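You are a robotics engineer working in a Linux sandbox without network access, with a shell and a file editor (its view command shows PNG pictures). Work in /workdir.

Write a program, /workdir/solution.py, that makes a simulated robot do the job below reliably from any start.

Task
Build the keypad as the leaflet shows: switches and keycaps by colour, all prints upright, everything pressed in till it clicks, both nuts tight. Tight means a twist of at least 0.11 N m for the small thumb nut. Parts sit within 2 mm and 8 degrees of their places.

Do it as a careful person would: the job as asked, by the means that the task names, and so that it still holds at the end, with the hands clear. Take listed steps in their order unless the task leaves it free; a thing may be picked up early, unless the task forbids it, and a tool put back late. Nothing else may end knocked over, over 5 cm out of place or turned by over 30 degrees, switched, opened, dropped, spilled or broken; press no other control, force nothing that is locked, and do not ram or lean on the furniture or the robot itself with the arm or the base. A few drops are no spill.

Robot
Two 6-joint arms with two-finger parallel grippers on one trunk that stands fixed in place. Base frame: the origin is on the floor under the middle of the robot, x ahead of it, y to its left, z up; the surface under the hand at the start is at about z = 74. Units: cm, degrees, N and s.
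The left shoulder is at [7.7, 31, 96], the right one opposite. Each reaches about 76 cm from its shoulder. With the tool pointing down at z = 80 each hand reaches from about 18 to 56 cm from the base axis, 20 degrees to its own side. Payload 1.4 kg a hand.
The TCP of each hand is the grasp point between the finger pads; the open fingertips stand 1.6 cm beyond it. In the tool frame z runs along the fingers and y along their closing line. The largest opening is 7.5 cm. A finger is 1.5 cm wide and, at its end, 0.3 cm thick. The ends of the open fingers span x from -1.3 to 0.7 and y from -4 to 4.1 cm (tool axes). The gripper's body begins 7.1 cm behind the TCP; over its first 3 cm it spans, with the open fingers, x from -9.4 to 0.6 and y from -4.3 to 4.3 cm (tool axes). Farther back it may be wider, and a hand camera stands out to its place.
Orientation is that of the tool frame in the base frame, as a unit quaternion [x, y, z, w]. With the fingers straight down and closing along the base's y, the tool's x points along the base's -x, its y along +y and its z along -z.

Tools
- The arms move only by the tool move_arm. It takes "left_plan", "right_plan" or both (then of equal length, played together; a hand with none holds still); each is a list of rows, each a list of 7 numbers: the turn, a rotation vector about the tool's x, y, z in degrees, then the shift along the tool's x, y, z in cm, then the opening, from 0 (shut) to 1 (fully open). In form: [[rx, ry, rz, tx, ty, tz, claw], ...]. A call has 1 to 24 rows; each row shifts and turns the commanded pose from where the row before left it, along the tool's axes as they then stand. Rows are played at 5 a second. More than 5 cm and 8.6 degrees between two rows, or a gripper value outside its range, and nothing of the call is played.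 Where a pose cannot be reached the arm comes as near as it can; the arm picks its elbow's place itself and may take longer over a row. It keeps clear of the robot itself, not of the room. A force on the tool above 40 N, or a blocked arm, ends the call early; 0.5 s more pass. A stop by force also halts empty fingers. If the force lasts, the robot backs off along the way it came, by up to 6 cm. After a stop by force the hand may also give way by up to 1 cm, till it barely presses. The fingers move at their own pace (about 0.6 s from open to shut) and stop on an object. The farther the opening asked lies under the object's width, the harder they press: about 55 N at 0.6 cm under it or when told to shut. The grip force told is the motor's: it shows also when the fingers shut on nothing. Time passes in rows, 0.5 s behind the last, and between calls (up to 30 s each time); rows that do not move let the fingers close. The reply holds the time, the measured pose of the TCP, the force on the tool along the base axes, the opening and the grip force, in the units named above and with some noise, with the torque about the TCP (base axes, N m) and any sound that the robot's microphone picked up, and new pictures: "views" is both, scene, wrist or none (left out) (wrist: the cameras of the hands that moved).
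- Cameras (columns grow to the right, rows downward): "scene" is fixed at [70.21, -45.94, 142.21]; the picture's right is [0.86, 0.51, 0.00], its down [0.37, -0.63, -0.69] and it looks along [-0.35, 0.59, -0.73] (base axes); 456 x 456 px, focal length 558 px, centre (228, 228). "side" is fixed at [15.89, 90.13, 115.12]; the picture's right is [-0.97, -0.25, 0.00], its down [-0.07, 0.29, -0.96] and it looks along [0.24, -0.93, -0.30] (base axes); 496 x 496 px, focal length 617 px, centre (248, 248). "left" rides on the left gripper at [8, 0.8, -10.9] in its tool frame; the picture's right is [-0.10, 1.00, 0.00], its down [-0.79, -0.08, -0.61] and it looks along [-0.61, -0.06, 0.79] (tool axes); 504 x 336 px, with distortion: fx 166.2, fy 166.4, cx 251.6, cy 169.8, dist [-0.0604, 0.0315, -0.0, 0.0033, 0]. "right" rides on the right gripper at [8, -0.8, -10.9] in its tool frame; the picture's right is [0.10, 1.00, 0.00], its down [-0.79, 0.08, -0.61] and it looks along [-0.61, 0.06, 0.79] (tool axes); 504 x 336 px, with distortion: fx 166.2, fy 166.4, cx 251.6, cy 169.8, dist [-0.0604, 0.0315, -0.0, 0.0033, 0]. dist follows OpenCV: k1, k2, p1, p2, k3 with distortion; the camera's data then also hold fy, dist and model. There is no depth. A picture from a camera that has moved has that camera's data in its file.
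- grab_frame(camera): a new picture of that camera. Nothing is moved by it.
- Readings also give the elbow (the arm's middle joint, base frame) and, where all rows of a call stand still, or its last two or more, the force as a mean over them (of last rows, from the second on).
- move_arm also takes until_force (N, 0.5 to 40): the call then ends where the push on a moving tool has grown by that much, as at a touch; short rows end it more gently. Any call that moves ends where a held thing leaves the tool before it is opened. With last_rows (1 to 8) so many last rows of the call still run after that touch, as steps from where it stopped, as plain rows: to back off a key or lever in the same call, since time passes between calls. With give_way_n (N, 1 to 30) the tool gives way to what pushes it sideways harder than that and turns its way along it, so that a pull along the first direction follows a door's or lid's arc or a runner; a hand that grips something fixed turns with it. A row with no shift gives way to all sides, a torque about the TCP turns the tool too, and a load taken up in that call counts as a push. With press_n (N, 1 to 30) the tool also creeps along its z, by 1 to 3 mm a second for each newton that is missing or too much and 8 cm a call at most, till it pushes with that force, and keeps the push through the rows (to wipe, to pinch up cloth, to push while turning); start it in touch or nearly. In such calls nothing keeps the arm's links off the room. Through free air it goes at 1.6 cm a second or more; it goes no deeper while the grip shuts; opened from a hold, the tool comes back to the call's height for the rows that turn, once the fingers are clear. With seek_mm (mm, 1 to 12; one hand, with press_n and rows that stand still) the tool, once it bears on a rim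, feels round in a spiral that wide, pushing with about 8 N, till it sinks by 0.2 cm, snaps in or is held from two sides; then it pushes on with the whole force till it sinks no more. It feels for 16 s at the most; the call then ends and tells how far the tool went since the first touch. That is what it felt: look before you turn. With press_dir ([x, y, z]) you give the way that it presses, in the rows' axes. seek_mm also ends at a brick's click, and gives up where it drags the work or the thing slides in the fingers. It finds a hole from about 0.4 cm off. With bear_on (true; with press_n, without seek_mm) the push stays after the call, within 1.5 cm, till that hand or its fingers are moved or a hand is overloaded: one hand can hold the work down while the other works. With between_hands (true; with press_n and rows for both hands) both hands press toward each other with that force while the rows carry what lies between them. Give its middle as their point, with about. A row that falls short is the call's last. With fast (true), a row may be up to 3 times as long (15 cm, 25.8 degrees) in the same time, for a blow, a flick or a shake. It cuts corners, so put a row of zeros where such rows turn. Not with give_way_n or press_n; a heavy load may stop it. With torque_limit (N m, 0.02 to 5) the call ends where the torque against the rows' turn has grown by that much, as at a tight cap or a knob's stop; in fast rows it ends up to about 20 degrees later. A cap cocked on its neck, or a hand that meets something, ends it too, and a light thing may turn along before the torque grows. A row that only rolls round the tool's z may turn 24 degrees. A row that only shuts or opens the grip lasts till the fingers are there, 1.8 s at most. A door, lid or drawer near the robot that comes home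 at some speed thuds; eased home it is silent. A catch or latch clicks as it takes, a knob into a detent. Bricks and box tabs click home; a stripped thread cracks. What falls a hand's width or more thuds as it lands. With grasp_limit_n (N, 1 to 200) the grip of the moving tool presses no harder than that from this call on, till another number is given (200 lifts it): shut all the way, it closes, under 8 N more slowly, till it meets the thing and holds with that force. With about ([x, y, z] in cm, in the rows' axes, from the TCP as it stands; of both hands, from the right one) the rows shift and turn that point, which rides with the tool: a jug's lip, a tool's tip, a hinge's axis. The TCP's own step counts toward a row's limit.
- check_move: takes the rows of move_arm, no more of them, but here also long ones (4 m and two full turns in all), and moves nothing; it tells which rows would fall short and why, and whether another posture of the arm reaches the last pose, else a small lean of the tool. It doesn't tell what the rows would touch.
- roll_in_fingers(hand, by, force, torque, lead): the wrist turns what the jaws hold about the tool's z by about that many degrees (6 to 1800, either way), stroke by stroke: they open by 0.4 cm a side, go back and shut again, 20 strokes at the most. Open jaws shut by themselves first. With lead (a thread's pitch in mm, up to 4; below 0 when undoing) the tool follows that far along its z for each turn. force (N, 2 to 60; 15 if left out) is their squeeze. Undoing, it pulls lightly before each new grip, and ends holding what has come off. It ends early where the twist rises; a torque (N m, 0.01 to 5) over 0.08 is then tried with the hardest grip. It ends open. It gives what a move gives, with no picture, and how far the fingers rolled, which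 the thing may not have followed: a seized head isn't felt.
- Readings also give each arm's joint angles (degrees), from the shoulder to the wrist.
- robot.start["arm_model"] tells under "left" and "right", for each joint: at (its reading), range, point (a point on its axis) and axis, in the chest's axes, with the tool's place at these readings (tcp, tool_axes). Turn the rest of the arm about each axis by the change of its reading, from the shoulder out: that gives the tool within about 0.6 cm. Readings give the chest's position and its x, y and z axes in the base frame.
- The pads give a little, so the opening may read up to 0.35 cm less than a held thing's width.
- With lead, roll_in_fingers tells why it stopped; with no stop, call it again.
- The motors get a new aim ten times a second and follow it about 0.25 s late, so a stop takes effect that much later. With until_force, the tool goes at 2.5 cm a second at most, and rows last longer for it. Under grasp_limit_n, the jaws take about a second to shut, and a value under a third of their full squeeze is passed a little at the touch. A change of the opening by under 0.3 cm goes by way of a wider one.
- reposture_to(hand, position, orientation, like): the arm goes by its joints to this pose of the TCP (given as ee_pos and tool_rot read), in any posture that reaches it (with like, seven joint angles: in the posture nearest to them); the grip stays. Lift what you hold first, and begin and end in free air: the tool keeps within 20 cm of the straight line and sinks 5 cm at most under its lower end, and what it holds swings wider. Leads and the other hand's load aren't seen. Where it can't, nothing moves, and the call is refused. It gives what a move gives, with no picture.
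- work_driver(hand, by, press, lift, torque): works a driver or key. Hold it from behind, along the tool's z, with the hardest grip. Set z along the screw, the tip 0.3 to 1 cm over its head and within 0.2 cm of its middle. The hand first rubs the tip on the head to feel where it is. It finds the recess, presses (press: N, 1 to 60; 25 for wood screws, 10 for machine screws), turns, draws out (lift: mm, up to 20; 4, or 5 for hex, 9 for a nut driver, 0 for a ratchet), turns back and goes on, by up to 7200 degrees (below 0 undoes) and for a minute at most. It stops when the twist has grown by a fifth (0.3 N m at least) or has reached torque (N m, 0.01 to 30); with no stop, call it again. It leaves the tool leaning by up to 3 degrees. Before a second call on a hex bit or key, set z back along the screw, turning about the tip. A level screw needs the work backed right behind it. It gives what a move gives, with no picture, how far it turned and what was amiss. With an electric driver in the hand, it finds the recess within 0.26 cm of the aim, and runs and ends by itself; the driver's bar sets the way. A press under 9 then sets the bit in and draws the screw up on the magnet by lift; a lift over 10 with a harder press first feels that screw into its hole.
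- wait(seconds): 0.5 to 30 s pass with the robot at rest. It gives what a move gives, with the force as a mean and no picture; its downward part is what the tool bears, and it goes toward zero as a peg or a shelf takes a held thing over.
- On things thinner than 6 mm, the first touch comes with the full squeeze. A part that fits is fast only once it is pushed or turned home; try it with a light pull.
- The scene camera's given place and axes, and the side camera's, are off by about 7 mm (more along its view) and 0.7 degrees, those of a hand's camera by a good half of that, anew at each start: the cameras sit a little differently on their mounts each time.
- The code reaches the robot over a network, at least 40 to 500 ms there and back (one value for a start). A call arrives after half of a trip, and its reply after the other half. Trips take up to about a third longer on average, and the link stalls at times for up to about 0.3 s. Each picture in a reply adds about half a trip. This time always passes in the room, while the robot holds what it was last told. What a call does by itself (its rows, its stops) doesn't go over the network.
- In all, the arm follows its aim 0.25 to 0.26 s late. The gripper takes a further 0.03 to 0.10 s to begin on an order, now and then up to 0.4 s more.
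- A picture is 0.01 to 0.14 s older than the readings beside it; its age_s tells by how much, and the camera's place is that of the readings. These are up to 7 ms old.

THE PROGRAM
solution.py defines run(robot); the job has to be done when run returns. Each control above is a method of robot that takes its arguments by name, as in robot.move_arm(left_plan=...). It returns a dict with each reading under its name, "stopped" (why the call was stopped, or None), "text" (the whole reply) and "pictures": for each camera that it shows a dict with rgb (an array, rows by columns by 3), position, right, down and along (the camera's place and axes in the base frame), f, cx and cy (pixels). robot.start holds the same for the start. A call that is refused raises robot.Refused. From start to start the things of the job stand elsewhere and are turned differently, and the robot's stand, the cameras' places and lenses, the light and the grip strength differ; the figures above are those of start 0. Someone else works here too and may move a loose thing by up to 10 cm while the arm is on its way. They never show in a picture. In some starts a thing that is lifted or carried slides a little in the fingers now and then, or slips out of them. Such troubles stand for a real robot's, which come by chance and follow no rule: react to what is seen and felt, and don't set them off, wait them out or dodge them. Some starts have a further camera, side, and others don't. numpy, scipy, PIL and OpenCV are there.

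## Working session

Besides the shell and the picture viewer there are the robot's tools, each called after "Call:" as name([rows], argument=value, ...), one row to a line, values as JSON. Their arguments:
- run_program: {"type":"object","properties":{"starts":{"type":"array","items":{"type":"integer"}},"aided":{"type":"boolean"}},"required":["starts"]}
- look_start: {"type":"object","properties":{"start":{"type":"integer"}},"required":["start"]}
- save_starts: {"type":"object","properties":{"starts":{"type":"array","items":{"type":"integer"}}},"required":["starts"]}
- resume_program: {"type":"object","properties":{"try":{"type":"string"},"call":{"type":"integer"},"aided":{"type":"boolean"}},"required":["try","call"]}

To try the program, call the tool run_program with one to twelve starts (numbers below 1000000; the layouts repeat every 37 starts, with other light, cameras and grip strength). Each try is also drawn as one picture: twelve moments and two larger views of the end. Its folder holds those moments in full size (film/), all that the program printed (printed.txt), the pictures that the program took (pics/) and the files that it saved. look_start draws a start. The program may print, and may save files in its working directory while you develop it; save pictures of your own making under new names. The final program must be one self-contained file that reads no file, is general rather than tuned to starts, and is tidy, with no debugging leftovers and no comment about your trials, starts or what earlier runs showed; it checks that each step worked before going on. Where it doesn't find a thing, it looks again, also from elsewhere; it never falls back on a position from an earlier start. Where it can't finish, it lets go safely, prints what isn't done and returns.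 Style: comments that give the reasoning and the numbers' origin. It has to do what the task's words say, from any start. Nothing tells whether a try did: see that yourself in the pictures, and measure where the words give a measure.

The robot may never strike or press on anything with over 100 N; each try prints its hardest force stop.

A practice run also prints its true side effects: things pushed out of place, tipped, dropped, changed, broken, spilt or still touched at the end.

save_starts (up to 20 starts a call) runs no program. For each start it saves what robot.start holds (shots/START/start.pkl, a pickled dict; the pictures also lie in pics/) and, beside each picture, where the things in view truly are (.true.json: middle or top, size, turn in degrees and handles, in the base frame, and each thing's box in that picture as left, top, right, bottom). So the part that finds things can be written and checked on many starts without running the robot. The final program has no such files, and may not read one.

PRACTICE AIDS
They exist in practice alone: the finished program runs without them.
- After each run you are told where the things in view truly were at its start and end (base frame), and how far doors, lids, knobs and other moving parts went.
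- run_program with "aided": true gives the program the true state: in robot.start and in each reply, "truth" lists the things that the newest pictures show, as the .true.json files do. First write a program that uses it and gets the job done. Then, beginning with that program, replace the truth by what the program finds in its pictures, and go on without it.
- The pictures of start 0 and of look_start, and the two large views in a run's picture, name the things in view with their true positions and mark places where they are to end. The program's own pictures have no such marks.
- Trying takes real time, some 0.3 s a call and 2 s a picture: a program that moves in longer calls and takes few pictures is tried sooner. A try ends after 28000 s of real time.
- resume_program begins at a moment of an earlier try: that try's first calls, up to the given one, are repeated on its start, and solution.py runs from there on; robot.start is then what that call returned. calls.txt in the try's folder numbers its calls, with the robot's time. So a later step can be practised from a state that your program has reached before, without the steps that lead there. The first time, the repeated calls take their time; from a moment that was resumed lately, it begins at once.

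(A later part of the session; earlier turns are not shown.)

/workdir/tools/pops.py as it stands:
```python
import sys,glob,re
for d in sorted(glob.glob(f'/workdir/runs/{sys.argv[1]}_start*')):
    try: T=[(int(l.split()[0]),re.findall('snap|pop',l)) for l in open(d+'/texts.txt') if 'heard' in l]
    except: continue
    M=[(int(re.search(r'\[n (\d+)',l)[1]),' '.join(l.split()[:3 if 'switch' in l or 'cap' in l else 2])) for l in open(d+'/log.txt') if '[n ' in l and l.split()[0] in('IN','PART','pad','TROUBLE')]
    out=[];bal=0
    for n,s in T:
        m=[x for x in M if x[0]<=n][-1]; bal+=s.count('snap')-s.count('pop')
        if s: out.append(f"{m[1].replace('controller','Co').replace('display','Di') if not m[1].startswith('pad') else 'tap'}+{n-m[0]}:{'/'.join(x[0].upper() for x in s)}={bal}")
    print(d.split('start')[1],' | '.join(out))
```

```bash
cd /workdir; cat src/e_arm.py; cat src/g_plan.py
```

```text
# ---------------------------------------------------------------- the arms

DOWN = np.diag([-1.0, 1.0, -1.0])       # fingers straight down, closing along y
FULL_OPENING = 7.5
# Where the hand cameras ride on the tool by design (place in cm, turn in degrees).
MOUNTS = {'left': ((8.01, 0.775, -10.835), (-28.47, -31.36, 91.76)),
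          'right': ((8.01, -0.777, -10.84), (-30.59, -27.71, 81.10))}
MOUNT_SPREAD = np.r_[np.full(3, 0.005), np.full(3, 0.3)]
# The robot keeps a ball round each gripper and one round its camera (middle in tool axes, radius)
# off the front top edge (x, z) of its own body. Fitted to the answers of check_move.
BALLS = [((-4.3, 0, -5.8), 9.7), ((8.3, 0, -12.1), 4.9)]
BODY = np.array([13.9, 83.0])
# The body as the hand cameras see it: a slab that overhangs the table's near edge.
SLAB_FRONT = 17.3
SLAB = box(0, 0, 81.5, 85.2, 2 * SLAB_FRONT, 100, 'none')


def body_room(read):
    return min(norm(np.maximum(read(middle)[::2] - BODY, 0)) - radius for middle, radius in BALLS)


class Ear:
    """Counts the catches by their sound: one snaps as it takes, and pops as it lets go again."""

    def __init__(self):
        self.snaps = self.pops = 0

    def note(self, reply):
        sounds = ' '.join(re.findall('heard:.*', reply['text']))
        self.snaps += sounds.count('snap')
        self.pops += sounds.count('pop')


class Chain:
    """The six joints of an arm, from the robot's own model."""

    JOINTS = [0, 1, 3, 4, 5, 6]         # the model's third joint is a dummy

    def __init__(self, model, chest):
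        self.zero = np.array(model['at'])[self.JOINTS]
        self.low, self.high = np.array(model['range'])[self.JOINTS].T
        self.points = chest(np.array(model['point'])[self.JOINTS])
        self.axes = unit(np.array(model['axis'])[self.JOINTS]) @ chest.R.T
        self.tool = chest * Pose(model['tcp'], Rotation.from_matrix(np.array(model['tool_axes']).T).as_matrix())

    def forward(self, joints):
        """The tool's pose, and how it is nudged by one degree of each joint."""
        R, p, axes, points = np.eye(3), np.zeros(3), [], []
        for axis, point, angle in zip(self.axes, self.points, np.radians(joints - self.zero)):
            axes.append(R @ axis)
            points.append(R @ point + p)
            R = R @ turn(axis * angle)
            p = points[-1] - R @ point
        tool = Pose(p, R) * self.tool
        return tool, np.radians(np.c_[axes, np.cross(axes, tool.p - points)].T)

    def inverse(self, pose, joints):
        """Joint angles for a pose, by damped least squares, and by how much they miss it (cm)."""
        weight = np.array([20, 20, 20, 1, 1, 1])
        for _ in range(30):
            tool, J = self.forward(joints)
            miss, J = pose.minus(tool) * weight, J * weight[:, None]
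            if norm(miss) < 0.002:
                break
            step = np.linalg.solve(J.T @ J + 3e-4 * np.eye(6), J.T @ miss)
            joints = np.clip(joints + step * min(1, 25 / abs(step).max()), self.low, self.high)
        return joints, norm(miss)


class Arm:
    """One arm. Its methods speak of the tool's true pose; `errors` links that to the readings.

    errors: per joint an offset, a part that grows with the angle and a part that grows with
    the weight's lever (degrees); then a shift of the shoulder and a nudge of the camera."""

    SPREAD = np.r_[np.full(6, 3.0), np.full(12, 1.0), np.full(3, 0.3)]
    STIFFNESS = np.array([80, 80, 80, 10, 10, 10.0])       # N m per radian, from the force readings
    MIDDLE = np.array([0, 35, 85, 55, 90, 0.0])      # a usual working posture

    def __init__(self, robot, name, ear):
        start = robot.start
        self.robot, self.name, self.side = robot, name, 1 if name == 'left' else -1
        self.chain = Chain(start['arm_model'][name], Pose(start['chest position'], np.array(start['chest axes']).T))
        self.shoulder = self.chain.points[0]
        self.design = Pose(MOUNTS[name][0], turn(np.radians(MOUNTS[name][1])))
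        self.errors, self.ear = np.zeros(27), ear
        self.note(start)
        self.aim, self.claw, self.astray = self.read, min(1.0, self.opening / FULL_OPENING), True
        self.slip = np.zeros(6)         # what the errors left unexplained in the newest picture

    def note(self, reply):
        self.reply = reply
        self.read = Pose(reply[self.name + '_ee_pos'], Rotation.from_quat(reply[self.name + '_tool_rot']).as_matrix())
        self.joints = np.array(reply[self.name + '_joint angles'])[Chain.JOINTS]
        self.joints = self.chain.inverse(self.read, self.joints)[0]     # the pose is read more finely
        self.opening = reply[self.name + '_grip_width']
        self.force = np.array(reply[self.name + '_wrist_force'])  #D
        self.ear.note(reply)

    @property
    def mount(self):
        return self.design.nudged(self.errors[21:])

    @property
    def tool(self):
        return self.corrected(self.read, self.joints)[0].nudged(self.slip)

    def corrected(self, read, joints):
        """The true pose for a reading, and how it is nudged by each of the errors but the camera's."""
        told, J = self.chain.forward(joints)
        parts = np.c_[np.eye(6), np.diag((joints - self.MIDDLE) / 60), np.diag(np.degrees(J[5]) / 30)]
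        true, J = self.chain.forward(joints + parts @ self.errors[:18])
        return (true * told.inv() * read).moved(self.errors[18:21]), np.c_[J @ parts, np.eye(6)[:, 3:]]

    def bearing(self, point):
        return float(np.degrees(np.arctan2(*(point - self.shoulder)[1::-1])))

    def solve(self, pose):
        """The reading and the joint angles at which the tool truly has this pose (None: out of reach)."""
        bearing = self.bearing(pose.p)
        roll = wrap(np.degrees(np.arctan2(-pose.R[0, 1], pose.R[1, 1])) - bearing)
        joints = self.MIDDLE + self.side * np.array([-bearing, 0, 0, 0, 0, np.clip(roll, -110, 110)])
        read = pose = pose.nudged(-self.slip)
        for _ in range(3):
            joints, miss = self.chain.inverse(read, joints)
            if miss > 3:
                break
            read = read * self.corrected(read, joints)[0].inv() * pose
        return (read, joints) if miss < 0.02 else (None, None)

    def leant(self, pose):
        """The pose with the fingers leaning away from the shoulder as far as it takes to reach it."""
        outward = about_z(self.bearing(pose.p))
        for lean in range(0, 65, 8):
            leaning = Pose(pose.p, outward @ about_y(-lean) @ outward.T @ pose.R)
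            if self.solve(leaning)[0]:
                return leaning
        return pose

    def rows_through(self, poses, scale=1.0):
        """Rows from the commanded pose through some others, and where they end. The robot rounds
        rows to hundredths, so each row also makes up for the rounding of the one before."""
        aim, rows = self.aim, []
        for pose in poses:
            start, step = aim, pose.minus(aim)
            n = int(max(1, np.ceil(max(norm(step[3:]) / 4.9, np.degrees(norm(step[:3])) / 8.4) / scale)))
            for k in range(1, n + 1):
                d = aim.inv() * start.nudged(step * k / n)
                row = np.round([*np.degrees(turn_vector(d.R)), *d.p, self.claw], 2)
                aim = aim * Pose(row[3:6], turn(np.radians(row[:3])))
                rows.append(row.tolist())
        return rows, aim

    def follow(self, poses, rest=0, **options):
        """Command a row of poses (as they are to be read), then stand still for some rows.
        Tells whether all was played; if not, the robot has set the commanded pose anew."""
        rows, self.aim = self.rows_through(poses, 3 if options.get('fast') else 1)
        rows += [[0] * 6 + [self.claw]] * rest
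        for k in range(0, len(rows), 24):
            self.note(self.robot.move_arm(**{self.name + '_plan': rows[k:k + 24]}, views='none', **options))
            if self.reply['stopped'] or 'out of reach' in self.reply['text']:
                self.aim, self.astray = self.read, True
                return False
        return True

    def play(self, path, rest=0, **options):
        """Command a row of joint angles."""
        return self.follow([self.chain.forward(joints)[0] for joints in path], rest, **options)

    @property
    def command(self):
        return self.chain.inverse(self.aim, self.joints)[0]

    def glide(self, joints, rows, rest=0, **options):
        return self.play(np.linspace(self.command, joints, rows + 1)[1:], rest, **options)

    def lead(self, joints, force):
        """How far the command has to lead each joint for the tool to push straight down with a force."""
        return np.degrees(-force * np.degrees(self.chain.forward(joints)[1][5]) / 100 / self.STIFFNESS)

    def reach(self, pose):
        """The joint angles for a true pose."""
        joints = self.solve(pose)[1]
        if joints is None:
            raise Trouble(f'the {self.name} hand cannot reach {pose.p.round(1)}')
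        return joints

    def allows(self, *poses):
        """Would the robot let the arm go through these poses? It keeps clear of its own body."""
        stations = [self.command, *map(self.reach, poses)]
        path = [joints for a, b in zip(stations, stations[1:]) for joints in np.linspace(a, b, 5)[1:]]
        rows = self.rows_through([self.chain.forward(joints)[0] for joints in path], 20)[0]
        reply = self.robot.check_move(**{self.name + '_plan': rows})
        self.ear.note(reply)
        return 'fall short' not in reply['text']

    def rebase(self):
        """Rows are steps from the commanded pose, which no reading tells. A move by the joints sets it."""
        if self.astray:
            self.note(self.robot.reposture_to(hand=self.name, position=self.aim.p.tolist(),
                                              orientation=Rotation.from_matrix(self.aim.R).as_quat().tolist(),
                                              like=self.reply[self.name + '_joint angles']))
            self.astray = False

    def move(self, pose, pace=4.5):
        """Go straight to a near pose, `pace` cm a row at most."""
        return self.follow(between(self.aim, self.chain.forward(self.reach(pose))[0], pace))

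    def shift(self, step, pace=4.5):
        """Nudge the commanded pose by a shift, or by a turn and a shift (room axes)."""
        return self.follow(between(self.aim, self.aim.nudged(np.r_[np.zeros(6 - len(step)), step]), pace))

    def press(self, height, force):
        """Go straight down to a height, and push with a force if something holds the tool there."""
        joints = self.reach(Pose([*self.tool.p[:2], height], self.tool.R))
        self.glide(joints + self.lead(joints, force), 3, 1)

    def correction(self, miss):
        """The joints' turns that take out a sideways miss. The elbow and the shoulder, which have the most
        friction, are left alone; the shoulder makes up the height as it comes down."""
        weight, turns = np.array([4, 4, 8, 1, 1, 1]), np.zeros(6)
        J = self.chain.forward(self.joints)[1][:, [0, 1, 3, 4, 5]] * weight[:, None]
        turns[[0, 3, 4, 5]] = np.linalg.lstsq(J, miss * weight, rcond=None)[0][[0, 2, 3, 4]]
        return turns

    def ease(self):
        """Take most of the push off, lest the hand spring aside. A little stays: a catch holds little pull."""
        self.glide(self.joints + self.lead(self.joints, 1.5), 3)

    def rise(self, height):
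        """Go straight up from where the tool is. The shoulder's friction is taken up first, as the other
        joints would run ahead of it and draw the fingers inward by 0.4 cm."""
        start, slack = self.tool, -0.9 * np.eye(6)[1]
        self.play([self.reach(self.leant(start.raised(z))) + slack for z in np.linspace(0, height, 4)])

    def grip(self, opening, **options):
        self.claw = min(1.0, opening / FULL_OPENING)
        self.follow([], 2, **options)

    def shoot(self):
        self.note(self.robot.move_arm(**{self.name + '_plan': [[0] * 6 + [self.claw]]}, views='wrist'))
        return Shot(self.reply['pictures'][self.name], self)

    def find_mount(self, shots):
        """Fit the open fingers' outline: that tells how the camera truly sits on the tool.
        In the mean of several pictures the fingers stay sharp and the background evens out."""
        shot = copy.copy(shots[0])
        shot.rgb = np.mean([s.rgb for s in shots], 0)
        ends = np.array([(a, b) for side in (-1, 1) for outline in [finger(FINGER, shot.opening, side)[::-side]]
                         for a, b in zip(outline, outline[1:])])
        edges = np.array([s[:6] for a, b in ends for s in edge_samples(a, b, UP, UP, False)])[::2]
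        nudge, prior = np.zeros(6), np.diag(MOUNT_SPREAD ** -2)
        for reach in (10, 7, 5, 4, 3, 2, 2, 1.5, 1.5):
            def seen(step, points=edges[:, :3]):
                return shot.pixels(self.design.nudged(nudge + step).inv()(points))
            pixels = seen(0)
            normals = unit((seen(0, edges[:, :3] + 0.01 * edges[:, 3:]) - pixels)[:, ::-1] * [1, -1])
            offset, strength = shot.edges_near(pixels, normals, reach, rising=True)
            J = np.stack([np.sum((seen(1e-4 * e) - pixels) * normals, 1) * 1e4 for e in np.eye(6)], 1)
            weight = (strength > 20) / (1 + (offset / (0.3 * reach)) ** 2) / Fit.EDGE_SD ** 2
            info = (J.T * weight) @ J + prior
            nudge = nudge + np.linalg.solve(info, (J.T * weight) @ offset - prior @ nudge)
        self.errors[21:], self.mount_covariance = nudge, np.linalg.inv(info)
        return float(np.mean((strength > 20) & (abs(offset) < 0.6)))


# ---------------------------------------------------------------- choosing a grasp

# Where the jaws take a part. x, y, tips: the place of the fingertips in its frame, high enough to clear
# the plate. length, width: what the jaws span along its x and y. step: degrees between the ways
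# they may close on it. side: how far they are tipped about its x.
Handle = namedtuple('Handle', 'tips length width step x y side', defaults=(0, 0, 0))
# symmetry: the least turn that makes no difference. rim, seat: the height of its foot above the table
# when it just misses its place, and when it is in. play: by how much it may be off and still go in.
Spec = namedtuple('Spec', 'handle symmetry rim seat play')
SPECS = {'board': Spec(Handle(-0.17, 16.8, 5.6, 180), 360, 3.25, 1.77, 0.10),
         'plate': Spec(Handle(0.0, 16.8, 5.6, 180), 360, 3.25, 2.0, 0.10),
         'nut': Spec(Handle(0.25, 1.6, 1.6, 30), 30, 3.32, 2.9, 0.06),
         'display': Spec(Handle(0.75, 3.9, 1.85, 90), 360, 2.42, 1.97, 0.07),
         'controller': Spec(Handle(0.75, 3.4, 1.75, 90), 360, 2.42, 1.97, 0.06),
         'switch': Spec(Handle(0.6, 1.55, 1.55, 90), 90, 2.42, 1.97, 0.09),
         'cap': Spec(Handle(0.2, 1.8, 1.8, 90), 360, 3.29, 3.1, 0.08),       # its key gives way under a tap
         'knob': Spec(Handle(0.6, 1.95, 1.95, 30), 30, 3.93, 2.9, 0.10)}
LEANS = (0, 8, -8, 16, -16, 24, -24, 32, -32, 39)       # at more than that the hand meets the table
HOVER = 2.5             # the hand looks from so far above a grasp
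SPARE = 1.4             # and opens so much wider than the part


def handles(kind):
    """A small part is held by its middle, a long one also off it. Where that is out of reach, the board
    can be lifted by a shaft and the plate with the jaws tipped, which is good for carrying only."""
    middle = SPECS[kind].handle
    if kind == 'board':
        return [middle._replace(x=x) for x in (0, -4, 4)] + [Handle(0.85, 0.6, 0.6, 30, x, y) for x, y in SHAFTS]
    if kind == 'plate':
        return [middle._replace(x=x, side=side) for x in (0, -4, 4) for side in (0, -8, 8, -16, 16)]
    return [middle]


def hand_points(opening):
    """Points on the fingers, the gripper's body (from the task) and the camera, in tool axes."""
    outline = np.vstack([np.linspace(a, b, 4, endpoint=False) for a, b in zip(FINGER, FINGER[1:])])
    outline = np.vstack([outline, outline[outline[:, 0] < 0] + [0, 0.25, 0], outline * [1, 0, 1]])
    body = [(x, y, -7.1) for x in np.linspace(-9.4, 0.6, 8) for y in np.linspace(-4.3, 4.3, 7)]
    camera = [(x, y, -9.0) for x in (4, 6, 8, 10) for y in (-2.5, 0, 2.5)]
    return np.vstack([finger(outline, opening, -1), finger(outline, opening, 1), body, camera])


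def gap(points, shape):
    """The least distance from the points to a shape's bodies (a lower bound; below 0 inside)."""
    return min(((points @ normals.T - offsets).max(1).min() for normals, offsets, _ in shape.bodies), default=9.0)


class Grasp:
    """A way to hold a part by a handle: the jaws are turned by `heading` about the part's upright,
    and lean by `lean` about their closing line. `tool` is their pose in the part's frame."""

    def __init__(self, arm, handle, heading, lean):
        self.arm, self.handle, self.heading, self.lean = arm, handle, heading, lean
        self.key, self.rough = (arm, handle, lean, heading), bool(handle.y or handle.side)
        self.width = handle.width if heading % 180 == 0 else handle.length
        self.opening = min(FULL_OPENING, self.width + SPARE)
        R = about_x(handle.side) @ about_z(heading) @ about_y(-lean) @ DOWN
        # The tip's middle is at tool x = 0.15; a lean brings one of its corners, 0.55 off, down.
        # With the jaws tipped, the higher finger still has to reach the part's foot.
        height = handle.tips + abs(np.sin(np.radians([lean, handle.side]))) @ [0.55, -self.width / 2]
        self.tool = Pose([handle.x, handle.y, height] - R @ [0.15, 0, TIP], R)

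    def shortfall(self, pose):
        """By how much the table keeps the fingers off their place, with the part at a pose."""
        return max(0, TABLE - (pose * self.tool)(hand_points(self.width))[:, 2].min())

    def at(self, pose):
        return (pose * self.tool).raised(self.shortfall(pose))

    def blind(self, pose):
        """Does the robot's body hide the part from the hand's camera?"""
        tool = pose * self.tool
        return SLAB.hides(tool.p[None], tool.raised(HOVER)(self.arm.mount.p))[0]


class Planner:
    """Weighs the ways to carry one part to its place, by a cost in which 1 is a slight drawback."""

    def __init__(self, bench, thing):
        self.bench, self.terrain, self.thing = bench, bench.terrain, thing
        self.others = [other for other in bench.world.things if other is not thing]
        self.spec, self.long = SPECS[thing.kind], thing.kind in LONG_PARTS
        self.verdicts, self.neighbours = {}, {}

    def around(self, pose):
        """The shape of the other things near a pose."""
        if pose not in self.neighbours:
            self.neighbours[pose] = joined(t.shape.hiding().at(t.pose) for t in self.others
                                           if norm(t.pose.p - pose.p) < 8 + 9 * self.long + 9 * (t.kind in LONG_PARTS))
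        return self.neighbours[pose]

    def strain(self, grasp, pose, spare=SPARE):
        """How awkward a grasp is with the part at a pose and the jaws that much wider than it."""
        tool = grasp.at(pose)
        points = tool(hand_points(grasp.width + spare))
        bound, likely = self.terrain.depths(points[points[:, 2] > TABLE + 0.05])
        if likely.max() > 2:
            return np.inf
        read, joints = grasp.arm.solve(tool.raised(HOVER))
        if joints is None or abs(joints[5]) > 112 or joints[2] < 20:
            return np.inf
        body = body_room(read.raised(-HOVER))
        if body < -0.3:
            return np.inf
        # Each term: how far something falls below what is comfortable, in units of a slight drawback.
        lacks = [(60 - joints[2]) / 20, (abs(joints[5]) - 85) / 25, (1.0 - body) / 0.4, grasp.shortfall(pose) / 0.07,
                 (0.15 - gap(points, self.around(pose))) / 0.1, (likely.max() - 1) / 0.4, (min(bound.max(), 5) - 1) / 2.5]
        return np.sum(np.maximum(lacks, 0) ** 2) + 25 * np.mean(bound > 0) + 3 * grasp.blind(pose)

    def allowed(self, grasp, pose):
        key = grasp, pose
        if key not in self.verdicts:
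            tool = grasp.at(pose)
            self.verdicts[key] = grasp.arm.solve(tool)[0] and self.bench.allows(grasp.arm, tool.raised(HOVER), tool)
        return self.verdicts[key]

    def options(self, pose, placing):
        """(cost, grasp) of all that reaches the part at a pose, the cheapest first. A lean costs, above all
        in placing, as it flattens the camera's view and lets the wrist give way."""
        found = []
        for arm, handle, lean in product(self.bench.arms, handles(self.thing.kind), LEANS):
            for heading in range(0, 360, handle.step):
                grasp = Grasp(arm, handle, heading, lean)
                if norm((pose(grasp.tool.p) - arm.shoulder)[:2]) < 56 + lean / 3 and not (placing and grasp.rough):
                    cost = self.strain(grasp, pose, 0.6 if placing else SPARE) + abs(handle.x) / 5 + abs(handle.side) / 8 \
                        + (1 if placing else 0.3) * ((lean / 20) ** 2 + abs(lean) / 40)
                    found.append((cost + 2 * self.thing.failures.count(grasp.key), grasp))
        return sorted((option for option in found if option[0] < np.inf), key=lambda option: option[0])

    def spots(self, *arms):
        """(cost, pose) of places to set the part down, handy for these arms. There is seldom room
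        for a long part on the table, but it can lie across the keypad, above all the small ones."""
        places = self.terrain.points[::4, ::4, 0].reshape(-1, 3).astype(float)
        cost = sum(((np.hypot(*(places - arm.shoulder)[:, :2].T) - 38) / 6) ** 2 for arm in arms) \
            + (np.maximum(0, 32 - places[:, 0]) / 4) ** 2 + (np.maximum(0, abs(places[:, 1]) - 22) / 4) ** 2
        size = np.array([self.spec.handle.length, self.spec.handle.width, 0]) / 2
        outline = size * [(x, y, 0) for x in np.linspace(-1, 1, 13) for y in (-1, 0, 1)]
        found, free = [], self.terrain.free(self.others)
        for yaw in range(0, 360, 30):
            room = free[self.terrain.cells(places[:, None] + outline @ about_z(yaw).T)].min(1)
            total = cost + np.where(room > 0.5, (np.maximum(0, 2.6 - room) / 0.6) ** 2, np.inf)
            found += [(0.2 * total[k], standing(*places[k, :2], yaw)) for k in np.argsort(total)[:2] if total[k] < np.inf]
        if self.long and self.bench.pad in self.others:
            for yaw in (70, 90, 110, 250, 270, 290):
                pose = self.bench.pad.pose * standing(0, 0, yaw, self.spec.seat - 0.1)
                found.append(((min(0, gap(pose.raised(0.2)(outline), self.around(pose))) / 0.1) ** 2, pose))
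        return found

    def spot(self, grasp):
        """Where best to set the part down from a grasp."""
        spots = [(cost + self.strain(grasp, pose), pose) for cost, pose in self.spots(grasp.arm)]
        return next((pose for cost, pose in sorted(spots, key=lambda spot: spot[0])
                     if cost < np.inf and self.allowed(grasp, pose)), None)

    def detours(self, picks, places):
        """Plans in which the part is set down once and taken anew."""
        def best(options, spot):
            return sorted(((cost + self.strain(grasp, spot), grasp) for cost, grasp in options), key=lambda o: o[0])[:2]
        n = 40 if self.long else 5
        return [(cost + s + t, a, b, spot) for cost, spot in self.spots(picks[0][1].arm, places[0][1].arm)
                for (s, a), (t, b) in product(best(picks[:n], spot), best(places[:n], spot))]

    def plan(self, target):
        """(grasp, pose, final): how to pick the part up, where to put it, and whether that is the target.
        The pose may differ from the target by a turn that the part's symmetry allows."""
        source = self.thing.upright
        picks, places = self.options(source, False), self.options(target, True)
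        plans = [(s + t, a, b, None) for s, a in picks for t, b in places
                 if a.key[:3] == b.key[:3] and (a.heading - b.heading) % self.spec.symmetry == 0]
        extra = 5 if self.long else 2.5         # what a detour costs
        if picks and places and min([plan[0] for plan in plans] + [np.inf]) > picks[0][0] + places[0][0] + extra - 1:
            plans += [(cost + extra, *rest) for cost, *rest in self.detours(picks, places)]
        for cost, a, b, spot in sorted(plans, key=lambda plan: plan[0])[:60]:
            if cost < np.inf and self.allowed(a, source) and self.allowed(b, target) \
                    and (not spot or self.allowed(a, spot) and self.allowed(b, spot)):
                say('  plan', self.thing.name, 'cost', float(cost), a.arm.name, a.heading, a.lean, tuple(a.handle)[4:], 'direct' if not spot else ('via', ps(spot), b.arm.name, b.heading, b.lean, b.handle.x))  #D
                return a, spot or target * Pose(R=about_z(b.heading - a.heading)), not spot
        raise Trouble(f'no hand can bring the {self.thing.name} to its place')
```

```bash
cd /workdir; python tools/pops.py 025; python tools/pops.py 026; cat runs/02[2-6]_start*/texts.txt | grep -o "heard: [^']*" | sort | uniq -c
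```

```text
14 IN Di+0:S=1 | IN Co+0:S=2 | IN blue switch+9:S=3 | IN green switch+9:S=4 | IN blue cap+0:S=5 | IN blue cap+2:P=4 | PART blue cap+9:P=3 | IN blue cap+0:S=4 | IN green cap+0:S=5 | IN knob+0:S=6 | IN knob+2:P=5 | PART knob+8:P=4 | IN knob+0:S=5 | IN knob+0:S=6
17 IN Di+0:S=1 | IN Co+0:S=2 | IN Co+2:P=1 | IN Co+8:S=2 | tap+8:P=1 | tap+10:S/P=1 | IN blue switch+0:P=0 | IN blue switch+8:S=1 | IN green switch+8:S=2 | IN blue cap+0:S=3 | IN green cap+0:S=4 | IN knob+0:S=5 | IN knob+0:S=6
19 IN Di+0:S=1 | IN Di+2:P=0 | IN Di+10:S=1 | IN Co+0:S=2 | IN Co+2:P/P=0 | IN Co+10:S=1 | IN Co+11:P=0 | TROUBLE the+0:S=1 | TROUBLE the+1:P=0 | IN blue switch+9:S=1 | IN green switch+8:S=2 | IN blue cap+0:S=3 | IN green cap+0:S=4 | IN knob+0:S=5 | IN knob+0:S=6
22 IN Di+0:S=1 | IN Co+0:S=2 | IN Co+2:P=1 | IN Co+10:S=2 | IN Co+12:P=1 | PART Co+10:S=2 | PART Co+13:P=1 | IN Co+0:S=2 | IN Co+2:P/P=0 | IN Co+11:S=1 | tap+4:P=0 | IN blue switch+8:S=1 | IN green switch+0:S=2 | IN blue cap+0:S=3 | IN green cap+0:S=4 | IN green cap+3:P=3 | tap+6:P=2 | IN green cap+0:S=3 | IN green cap+2:P=2 | IN knob+0:S=3 | IN knob+0:S=4
24 IN Di+0:S=1 | IN Di+2:P=0 | IN Di+8:S=1 | IN Co+0:S=2 | IN Co+2:P/P=0 | IN Co+8:S=1 | IN Co+10:P=0 | PART Co+12:S=1 | PART Co+13:P=0 | IN Co+0:S=1 | IN Co+2:P=0 | IN Co+8:S=1 | IN Co+10:P=0 | IN Co+0:S=1 | IN Co+2:P=0 | IN Co+8:S=1 | IN Co+10:P=0 | IN blue switch+10:S=1 | IN green switch+0:S=2 | IN blue cap+0:S=3 | tap+17:P=2 | tap+8:P=1 | IN green cap+0:S=2 | IN knob+0:S=3 | IN knob+0:S=4
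28 IN Di+0:S=1 | IN Co+10:S=2 | IN blue switch+9:S=3 | IN green switch+0:S=4 | IN green switch+1:P=3 | IN green switch+8:S=4 | IN blue cap+0:S=5 | IN green cap+0:S=6 | IN knob+0:S=7 | IN knob+0:S=8
47 IN Di+0:S=1 | IN Di+2:P=0 | IN Di+10:S=1 | IN Co+0:S=2 | IN Co+2:P/P=0 | IN Co+0:S=1 | IN Co+2:P=0 | IN Co+7:S=1 | IN Co+9:P=0 | PART Co+14:S=1 | PART Co+16:P=0 | IN blue switch+10:S=1 | IN green switch+0:S=2 | IN blue cap+0:S=3 | IN blue cap+3:P=2 | IN green cap+0:S=3 | IN green cap+3:P=2 | IN knob+0:S=3
53 IN Di+0:S=1 | IN Di+2:P=0 | IN Di+9:S=1 | tap+7:P=0 | IN Co+0:S=1 | IN Co+2:P=0 | IN Co+7:S=1 | IN Co+9:P=0 | IN Co+0:S=1 | IN Co+2:P=0 | IN Co+7:S=1 | IN Co+9:P=0 | IN blue switch+7:S=1 | IN green switch+0:S=2 | IN blue cap+0:S=3 | IN green cap+0:S=4 | IN knob+0:S=5 | IN knob+0:S=6
71 IN Di+0:S=1 | IN Di+1:P=0 | IN Di+8:S=1 | IN Di+11:P=0 | PART Di+10:S=1 | PART Di+11:P=0 | IN Di+0:S=1 | IN Co+0:S=2 | IN Co+2:P=1 | IN Co+11:S=2 | IN Co+13:P=1 | PART Co+11:P=0 | IN Co+0:S=1 | IN Co+2:P=0 | IN Co+10:S=1 | IN Co+12:P=0 | PART Co+11:S=1 | PART Co+12:P=0 | IN blue switch+7:S=1 | IN green switch+9:S=2 | tap+15:P=1 | IN blue cap+0:S=2 | tap+8:P=1 | IN green cap+0:S/S=3 | IN knob+0:S=4 | IN knob+0:S=5
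74 IN Di+0:S=1 | IN Di+3:P=0 | IN Di+8:S=1 | IN Co+0:P=0 | IN Co+16:S=1 | IN Co+18:P=0 | IN Co+9:S=1 | IN Co+10:P=0 | IN Co+2:S=1 | tap+8:P=0 | IN blue switch+8:S=1 | IN green switch+8:S=2 | tap+20:P=1 | IN blue cap+0:S=2 | IN blue cap+2:P=1 | IN blue cap+10:S=2 | IN green cap+0:S=3 | IN knob+0:S=4 | IN knob+0:S=5
81 IN Di+0:S=1 | IN Co+0:S=2 | IN blue switch+0:S=3 | IN blue switch+1:P=2 | IN blue switch+8:S=3 | IN green switch+10:S=4 | IN blue cap+0:S=5 | IN green cap+0:S=6 | IN knob+0:S=7 | IN knob+0:S=8
14 IN Di+0:S=1 | IN Di+4:P=0 | IN Di+17:S=1 | IN Di+21:P=0 | IN Co+0:S=1 | IN Co+4:P=0 | IN Co+11:S=1 | IN Co+15:P=0 | IN Co+23:S=1 | IN Co+25:P=0 | IN Co+32:S=1 | IN Co+34:P=0 | IN Co+73:S=1 | IN Co+85:S=2 | tap+19:S=3 | IN green switch+8:S=4 | tap+15:S=5 | IN blue cap+2:P=4 | IN blue cap+8:S=5 | tap+5:S=6 | IN green cap+8:S=7 | IN yellow cap+9:S=8 | IN yellow cap+34:P/P=6
17 IN Di+0:S=1 | IN Co+1:S=2 | IN Co+2:P=1 | IN Co+14:S=2 | IN blue switch+8:S=3 | IN green switch+0:S=4 | IN yellow switch+0:S=5 | IN blue cap+0:S=6 | IN green cap+0:S=7 | IN yellow cap+13:S=8 | IN yellow cap+37:P=7 | IN yellow cap+61:P=6
22 tap+7:S=1 | IN Di+4:P=0 | IN Di+14:S=1 | IN Co+0:S=2 | IN Co+4:P=1 | IN Co+11:S=2 | IN Co+15:P=1 | IN Co+27:S=2 | IN Co+29:P=1 | IN Co+41:P=0 | IN Co+81:S=1 | IN Co+89:S=2 | IN blue switch+12:S=3 | IN green switch+8:S=4 | IN yellow switch+14:S=5 | IN green cap+12:S=6 | IN yellow cap+7:S=7 | IN yellow cap+27:P=6 | IN yellow cap+55:S/P=6
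24 tap+13:S=1 | IN Di+4:P=0 | IN Di+10:S=1 | IN Di+14:P=0 | IN Co+11:S=1 | IN Co+15:P=0 | IN Co+26:S=1 | IN Co+28:P=0 | IN Co+40:S=1 | IN Co+84:S=2 | IN blue switch+3:P=1 | IN blue switch+12:S=2 | IN green switch+13:S=3 | IN yellow switch+0:S=4 | IN blue cap+12:S=5 | tap+4:P=4 | tap+5:S=5 | tap+9:P=4 | IN green cap+0:S=5 | IN green cap+9:S=6 | IN yellow cap+14:S=7 | IN yellow cap+22:P=6 | IN yellow cap+60:P=5 | IN yellow cap+64:S=6
28 IN Di+0:S=1 | IN Co+0:S=2 | IN blue switch+0:S=3 | IN green switch+11:S=4 | IN yellow switch+0:S=5 | tap+15:P=4 | IN blue cap+0:S=5 | IN blue cap+10:S=6 | IN green cap+10:S=7 | IN yellow cap+10:S=8 | IN yellow cap+30:P=7
31 IN Di+0:S=1 | IN Co+0:S=2 | IN blue switch+7:S=3 | IN green switch+0:S=4 | IN yellow switch+8:S=5 | IN blue cap+0:S=6 | IN green cap+0:S=7 | IN yellow cap+0:S=8 | IN yellow cap+21:P=7 | IN yellow cap+48:P=6 | IN yellow cap+52:S=7
47 IN Di+0:S=1 | IN Di+6:P=0 | IN Di+12:S=1 | IN Di+13:P=0 | IN Di+18:S=1 | IN Co+0:S=2 | IN Co+4:P/P=0 | IN Co+15:S=1 | IN Co+49:S=2 | IN blue switch+0:S/P=2 | IN green switch+11:S=3 | IN yellow switch+0:S=4 | tap+4:S=5 | tap+6:P=4 | tap+4:S=5 | tap+22:P=4 | IN green cap+0:S=5 | IN green cap+1:P=4
53 tap+7:S=1 | IN Di+4:P=0 | IN Di+10:S=1 | tap+7:S=2 | IN Co+4:P/P=0 | IN Co+11:S=1 | IN Co+15:P=0 | IN Co+23:S=1 | IN Co+25:P=0 | IN Co+32:S=1 | IN Co+60:P=0 | IN Co+74:S=1 | IN Co+83:S=2 | IN blue switch+8:S=3 | tap+10:S=4 | IN yellow switch+0:S=5 | tap+15:S=6 | IN green cap+0:S=7 | IN yellow cap+0:S=8 | IN yellow cap+23:P=7 | IN yellow cap+51:P=6 | IN yellow cap+52:P=5 | IN yellow cap+56:S=6
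71 IN Di+0:S=1 | IN Co+0:S=2 | IN green switch+12:S=3 | IN yellow switch+0:S=4 | tap+4:S=5 | IN blue cap+7:S=6 | IN green cap+0:S=7 | IN yellow cap+0:S=8 | IN yellow cap+24:P=7
74 IN Di+0:S=1 | IN Di+4:P=0 | IN Di+11:S=1 | IN Di+15:P=0 | IN Co+0:S=1 | IN Co+4:P=0 | IN Co+19:S=1 | IN Co+23:P=0 | IN Co+35:S=1 | IN Co+37:P=0 | IN Co+44:S=1 | IN Co+89:S=2 | tap+21:P=1 | IN blue switch+8:S=2 | IN green switch+7:S=3 | tap+4:S=4 | tap+21:P=3 | tap+7:S=4 | IN blue cap+2:P=3 | IN blue cap+8:S=4 | tap+4:S=5 | IN green cap+9:S=6
81 IN Di+0:S=1 | tap+8:S=2 | IN blue switch+7:S=3 | IN green switch+7:S=4 | IN yellow switch+2:S=5 | tap+7:S=6 | IN green cap+0:S/P/P=5 | IN yellow cap+0:S=6 | IN yellow cap+10:P=5
    111 heard: pop
      7 heard: pop, pop
    280 heard: snap
      3 heard: snap, pop
      1 heard: snap, pop, pop
      2 heard: snap, snap
```

```bash
cd /workdir; awk '/PART blue cap/,0' runs/025_start22/log.txt | sed -e 's/real [0-9]* cpu [0-9]*//' | grep -v "lowered\|in hand\|  pad " | cut -c1-150 | head -70; cat src/c_parts.py
```

```text
PART blue cap [47.33 0.99 74.00 yaw 83.6 tilt 0.0] votes [11.96  2.26  8.77  2.31] [n 535 t 1052 ]
  plan blue cap cost 1.99 left 180 8 (0, 0, 0) direct
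  identify blue cap -> blue cap 1.12 votes [13.64  2.46 10.3   2.51]
  grip 1.72  off [-0.04  0.03 -0.08] F [ 0.9 -0.8  2.8]
   ref aim [0. 0.] at [-0.11 -0.03 -0.25] F 5.20 
   press short 0.25 F [-0.3 -0.6  7.3] 
   tap aim [0.03 0.03] at [ 0.23 -0.09  0.06] F 6.20 
   press short 0.41 F [0.6 0.1 9.5] 
   tap aim [0.03 0.03] at [0.19 0.03 0.08] F 4.80 
   press short 0.43 F [-0.2  0.   8.7] 
   tap aim [0.03 0.03] at [ 0.14 -0.08  0.05] F 6.70 
   press short 0.41 F [-0.6  0.8  7.9] 
   tap aim [0.   0.05] at [-0.1  -0.03  0.05] F 8.30 
   press short 0.42 F [-0.4  1.   9. ] 
   tap aim [0.03 0.05] at [-0.08  0.03  0.05] F 6.40 
   press short 0.42 F [-0.4 -0.3  8.9] 
   tap aim [0.05 0.05] at [-0.08  0.12  0.06] F 8.30 
   press short 0.43 F [ 0.6 -0.4  9.7] 
   tap aim [0.05 0.03] at [0.15 0.07 0.09] F 7.00 
   press short 0.46 F [ 0.6  0.3 10. ] 
   tap aim [ 0.03 -0.05] at [-0.08 -0.02  0.05] F 6.90 
   press short 0.40 F [-0.4  0.6 10. ] 
   tap aim [ 0.05 -0.02] at [-0.1  -0.12 -0.2 ] F 3.50 heard: snap
  IN blue cap left residual [ 0.12  0.12 -0.1 ] [ 0.13 -0.12  0.08] [n 572 t 1121 ]
  TRUTH [('blue keycap', [-4.7, -1.4], 3.1, 0, 0)] base [35.8 12.7] -90
PART green cap [39.40 0.68 74.00 yaw -39.5 tilt 0.0] votes [19.97 13.93 10.71 14.04] [n 576 t 1126 ]
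  plan green cap cost 0.00 left 0 0 (0, 0, 0) direct
  identify green cap -> green cap 1.12 votes [21.93 15.28 11.66 15.33]
  grip 1.72  off [-0.1  -0.06 -0.04] F [0.6 0.  2.9]
   ref aim [0. 0.] at [-0.05  0.   -0.32] F 2.30 
   press short 0.24 F [ 1.1 -0.3  5.6] 
   tap aim [0.05 0.  ] at [-0.02  0.15 -0.13] F 8.70 
   press short 0.21 F [0.1 0.5 7.1] 
   tap aim [ 0.05 -0.02] at [-0.06  0.11 -0.14] F 4.30 
   press short 0.23 F [-0.7 -0.2  7.4] 
   tap aim [ 0.08 -0.02] at [0.2  0.02 0.04] F 6.60 
   press short 0.39 F [-0.2 -0.6  9.7] 
   tap aim [ 0.05 -0.05] at [-0.05  0.05 -0.16] F 6.30 
   press short 0.21 F [0.2 0.5 5.8] 
   tap aim [ 0.05 -0.08] at [-0.08  0.02 -0.23] F 3.40 heard: snap
  IN green cap left residual [ 0.03 -0.08 -0.05] [-0.03 -0.08  0.05] [n 604 t 1175 ]
   poke 7 [0.11 0.09 0.05] F [-0.3  0.5  5.4] 
   poke 13 [0.21 0.17 0.13] F [ 0.2 -0.1 11.7] 
   poke 20 [0.25 0.19 0.23] F [ 0.4  0.4 17. ] 
  TRUTH [('green keycap', [-2.9, -1.5], 3.1, 0, 0)] base [35.8 12.7] -90
  TROUBLE the green cap does not click [n 619 t 1196 ]
PART green cap [33.98 16.19 77.30 yaw -90.0 tilt 0.1] votes [-0.3 -0.  -0.  -0. ] [n 619 t 1196 ]
  plan green cap cost 2.53 left 270 0 (0, 0, 0) ('via', '[42.40 14.20 74.00 yaw 0.0 tilt 0.0]', 'left', 0, 0, 0)
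  identify green cap -> green switch 0.47 votes [-0.3  0.  -0.  -0. ]
  grip 1.68  off [-0.02  0.07  0.06] F [ 0.  -0.5  1.4]
  TROUBLE the green cap has slipped [n 630 t 1210 ]
  set down [42.63 13.95 75.05 yaw -0.3 tilt 0.7] [n 634 t 1218 ]
PART green cap [42.63 13.95 74.00 yaw -0.3 tilt 0.0] votes [ 0.  -0.  -0.  -0.3] [n 637 t 1222 ]
  plan green cap cost 0.00 left 0 0 (0, 0, 0) direct
  identify green cap -> green cap 0.53 votes [0.26 0.39 0.55 0.07]
  TROUBLE the print of the green cap points another way [n 641 t 1228 ]
PART green cap [42.73 14.60 74.00 yaw -5.5 tilt 0.0] votes [0.26 0.39 0.55 0.07] [n 642 t 1230 ]
  plan green cap cost 1.04 left 180 0 (0, 0, 0) direct
  identify green cap -> green cap 0.61 votes [0.44 0.65 1.01 0.35]
  grip 1.72  off [-0.03  0.01  0.03] F [-0.9 -0.1  0.1]
   ref aim [0. 0.] at [-0.07 -0.09 -0.4 ] F 1.40 
   press short 0.07 F [-0.7  0.1  3.9] 
   tap aim [0.03 0.03] at [-0.01 -0.17 -0.17] F 2.70 
   press short -0.14 F [ 0.1 -1.3  2.1] 
   tap aim [0.03 0.03] at [-0.13  0.2  -0.39] F 2.00 
   press short -0.12 F [-0.2 -0.5  3.6] 
   tap aim [0.03 0.03] at [-0.2   0.09 -0.49] F 3.50 
   press short -0.18 F [-0.5 -0.7  4.1] 
   tap aim [0.03 0.03] at [-0.02  0.13 -0.54] F 1.70 
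   press short -0.18 F [ 0.1 -0.1  3.7] 


# ---------------------------------------------------------------- the keypad and its parts
# Sizes in cm, measured in close pictures. A part's frame is in the middle of its foot, with x along
# the row of keys (blue to white) and y toward the knobs, as it sits in the finished keypad.

LENGTH, WIDTH = 16.8, 5.6
KEY_COLOURS = ('blue', 'green', 'yellow', 'orange', 'red', 'white')     # left to right in the leaflet
KEYS = [(1.905 * (i - 2.5), -1.5) for i in range(6)]
STUDS = [(-7.4, -1.5), (7.4, -1.5)]
SHAFTS = [(-6.0, 1.5), (6.0, 1.5)]
WINDOWS = {'display': (-2.2, 1.5), 'controller': (2.3, 1.5)}


def joined(shapes):
    return sum(shapes, NOTHING)


def box(x, y, low, high, w, h, edges='outline'):
    return solid(rectangle(x, y, low, w, h), rectangle(x, y, high, w, h), edges=edges)


def post(x, y, low, high, r, n=20, edges='outline'):
    return solid(circle(x, y, low, r, n), circle(x, y, high, r, n), edges=edges)


def square(z, side):
    return rectangle(0, 0, z, side, side)


SHAPES = {
    'base': joined([box(0, 0, 0.17, 1.65, 17.72, 5.57),
                    *[box(x, 0, 1.65, 2.2, 0.34, 5.57) for x in (-8.72, 8.72)],
                    *[post(x, y, 1.85, 3.2, 0.18, 12) for x, y in STUDS]]),
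    'board': joined([box(0, 0, 0, 0.14, LENGTH, WIDTH),
                     *[mark(circle(x, y, 0.14, 0.215, 8)) for x, y in STUDS + KEYS],
                     *[box(x, y, 0.14, 0.68, 1.2, 1.2, 'top') + post(x, y, 0.68, 2.1, 0.3, 8, 'none') for x, y in SHAFTS]]),
    'plate': joined([box(0, 0, 0, 0.4, LENGTH, WIDTH, 'none'), mark(rectangle(0, 0, 0.4, LENGTH, WIDTH)),
                     *[mark(rectangle(x, y, 0.4, 1.4, 1.4)) for x, y in KEYS],
                     *[mark(rectangle(x, y, 0.4, 1.28, 1.28)) for x, y in SHAFTS],
                     *[mark(circle(x, y, 0.4, 0.21, 8)) for x, y in STUDS],
                     mark(rectangle(*WINDOWS['display'], 0.4, 3.0, 1.0)),
                     mark(rectangle(*WINDOWS['controller'], 0.4, 3.06, 1.79))]),
    'nut': post(0, 0, 0.1, 1.02, 0.79) + mark(circle(0, 0, 1.08, 0.22, 8)),
    'display': box(0, 0, 0, 0.6, 2.91, 0.87) + box(0, 0, 0.6, 1.22, 3.92, 1.83),
    'controller': box(0, 0, 0, 1.13, 3.0, 1.7) + box(0, 0, 1.13, 1.23, 3.35, 1.72)
    + box(1.33, 0, 1.23, 1.47, 0.66, 0.83, 'top'),
    'switch': joined([solid(square(0, 1.25), square(0.45, 1.38)), solid(square(0.45, 1.54), square(1.12, 1.33), edges='top'),
                      mark(square(1.12, 0.69)), box(0, 0, 1.12, 1.5, 0.4, 0.4, 'none')]),
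    'cap': solid(square(0, 1.79), square(0.9, 1.55), square(1.07, 1.44)),
    'knob': post(0, 0, 0, 1.33, 0.965) + mark(circle(0, 0, 1.48, 0.79)),
}
LONG_PARTS = ('base', 'board', 'plate')

# Colours as multiples of the table's.
PAINT = {'blue': (0.45, 0.61, 0.95), 'green': (0.52, 0.84, 0.53), 'yellow': (1.36, 1.09, 0.42),
         'orange': (1.29, 0.73, 0.41), 'red': (1.12, 0.47, 0.44), 'white': (1.44, 1.33, 1.25),
         'brass': (1.07, 0.83, 0.42), 'black': (0.26, 0.24, 0.25), 'navy': (0.33, 0.33, 0.38),
         'purple': (0.61, 0.39, 0.66), 'steel': (1.05, 0.98, 0.95)}


def mirrored(*half):
    """An outline that is symmetric about the x axis, from its upper half."""
    return np.array([*half, *[(x, -y) for x, y in half[::-1]]])


FORWARD = mirrored((-0.42, 0.31), (0.0, 0.02), (0.0, 0.31), (0.46, 0.0))
PRINTS = {'blue': (-FORWARD, 'white'),
          'green': (mirrored((-0.28, 0.39), (0.38, 0.0)), 'white'),
          'yellow': (FORWARD, 'black'),
          'orange': (mirrored((-0.35, 0.27), (0.02, 0.27), (0.02, 0.4), (0.45, 0.0))[:, ::-1], 'black'),
          'red': (mirrored((-0.38, 0.17), (-0.05, 0.17), (0.36, 0.44)), 'white'),
          'white': (mirrored((-0.42, 0.13), (0.0, 0.13), (0.0, 0.35), (0.42, 0.0))[:, ::-1], 'black')}


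def face(kind, colour):
    """A small part's top: its height, the half sizes of its inner part, and the patches on it."""
    if kind == 'cap':
        return 1.06, (0.56, 0.56), [PRINTS[colour]]
    if kind == 'switch':
        return 1.12, (0.56, 0.56), [(square(0, 0.69), 'black'), (square(0, 0.36), colour)]
    if kind == 'nut':
        return 1.07, (0.48, 0.48), [(circle(0, 0, 0, 0.22), 'black')]
    if kind == 'knob':
        return 1.47, (0.72, 0.72), [(circle(0, 0, 0, 1.1), 'steel'), (circle(0, 0, 0, 0.79), 'black')]
    if kind == 'display':
        return 1.22, (1.6, 0.68), [(rectangle(0, -0.47, 0, 3.0, 0.2), 'steel')]
    return 1.3, (1.56, 0.6), [(rectangle(0.2, 0, 0, 0.7, 0.7), 'black'), (rectangle(1.33, 0, 0, 0.66, 0.83), 'white')]


SMALL_PARTS = [('nut', 'brass'), ('nut', 'brass'), ('display', 'navy'), ('controller', 'purple'),
               *[(kind, colour) for kind in ('switch', 'cap') for colour in KEY_COLOURS],
               ('knob', 'black'), ('knob', 'black')]
```

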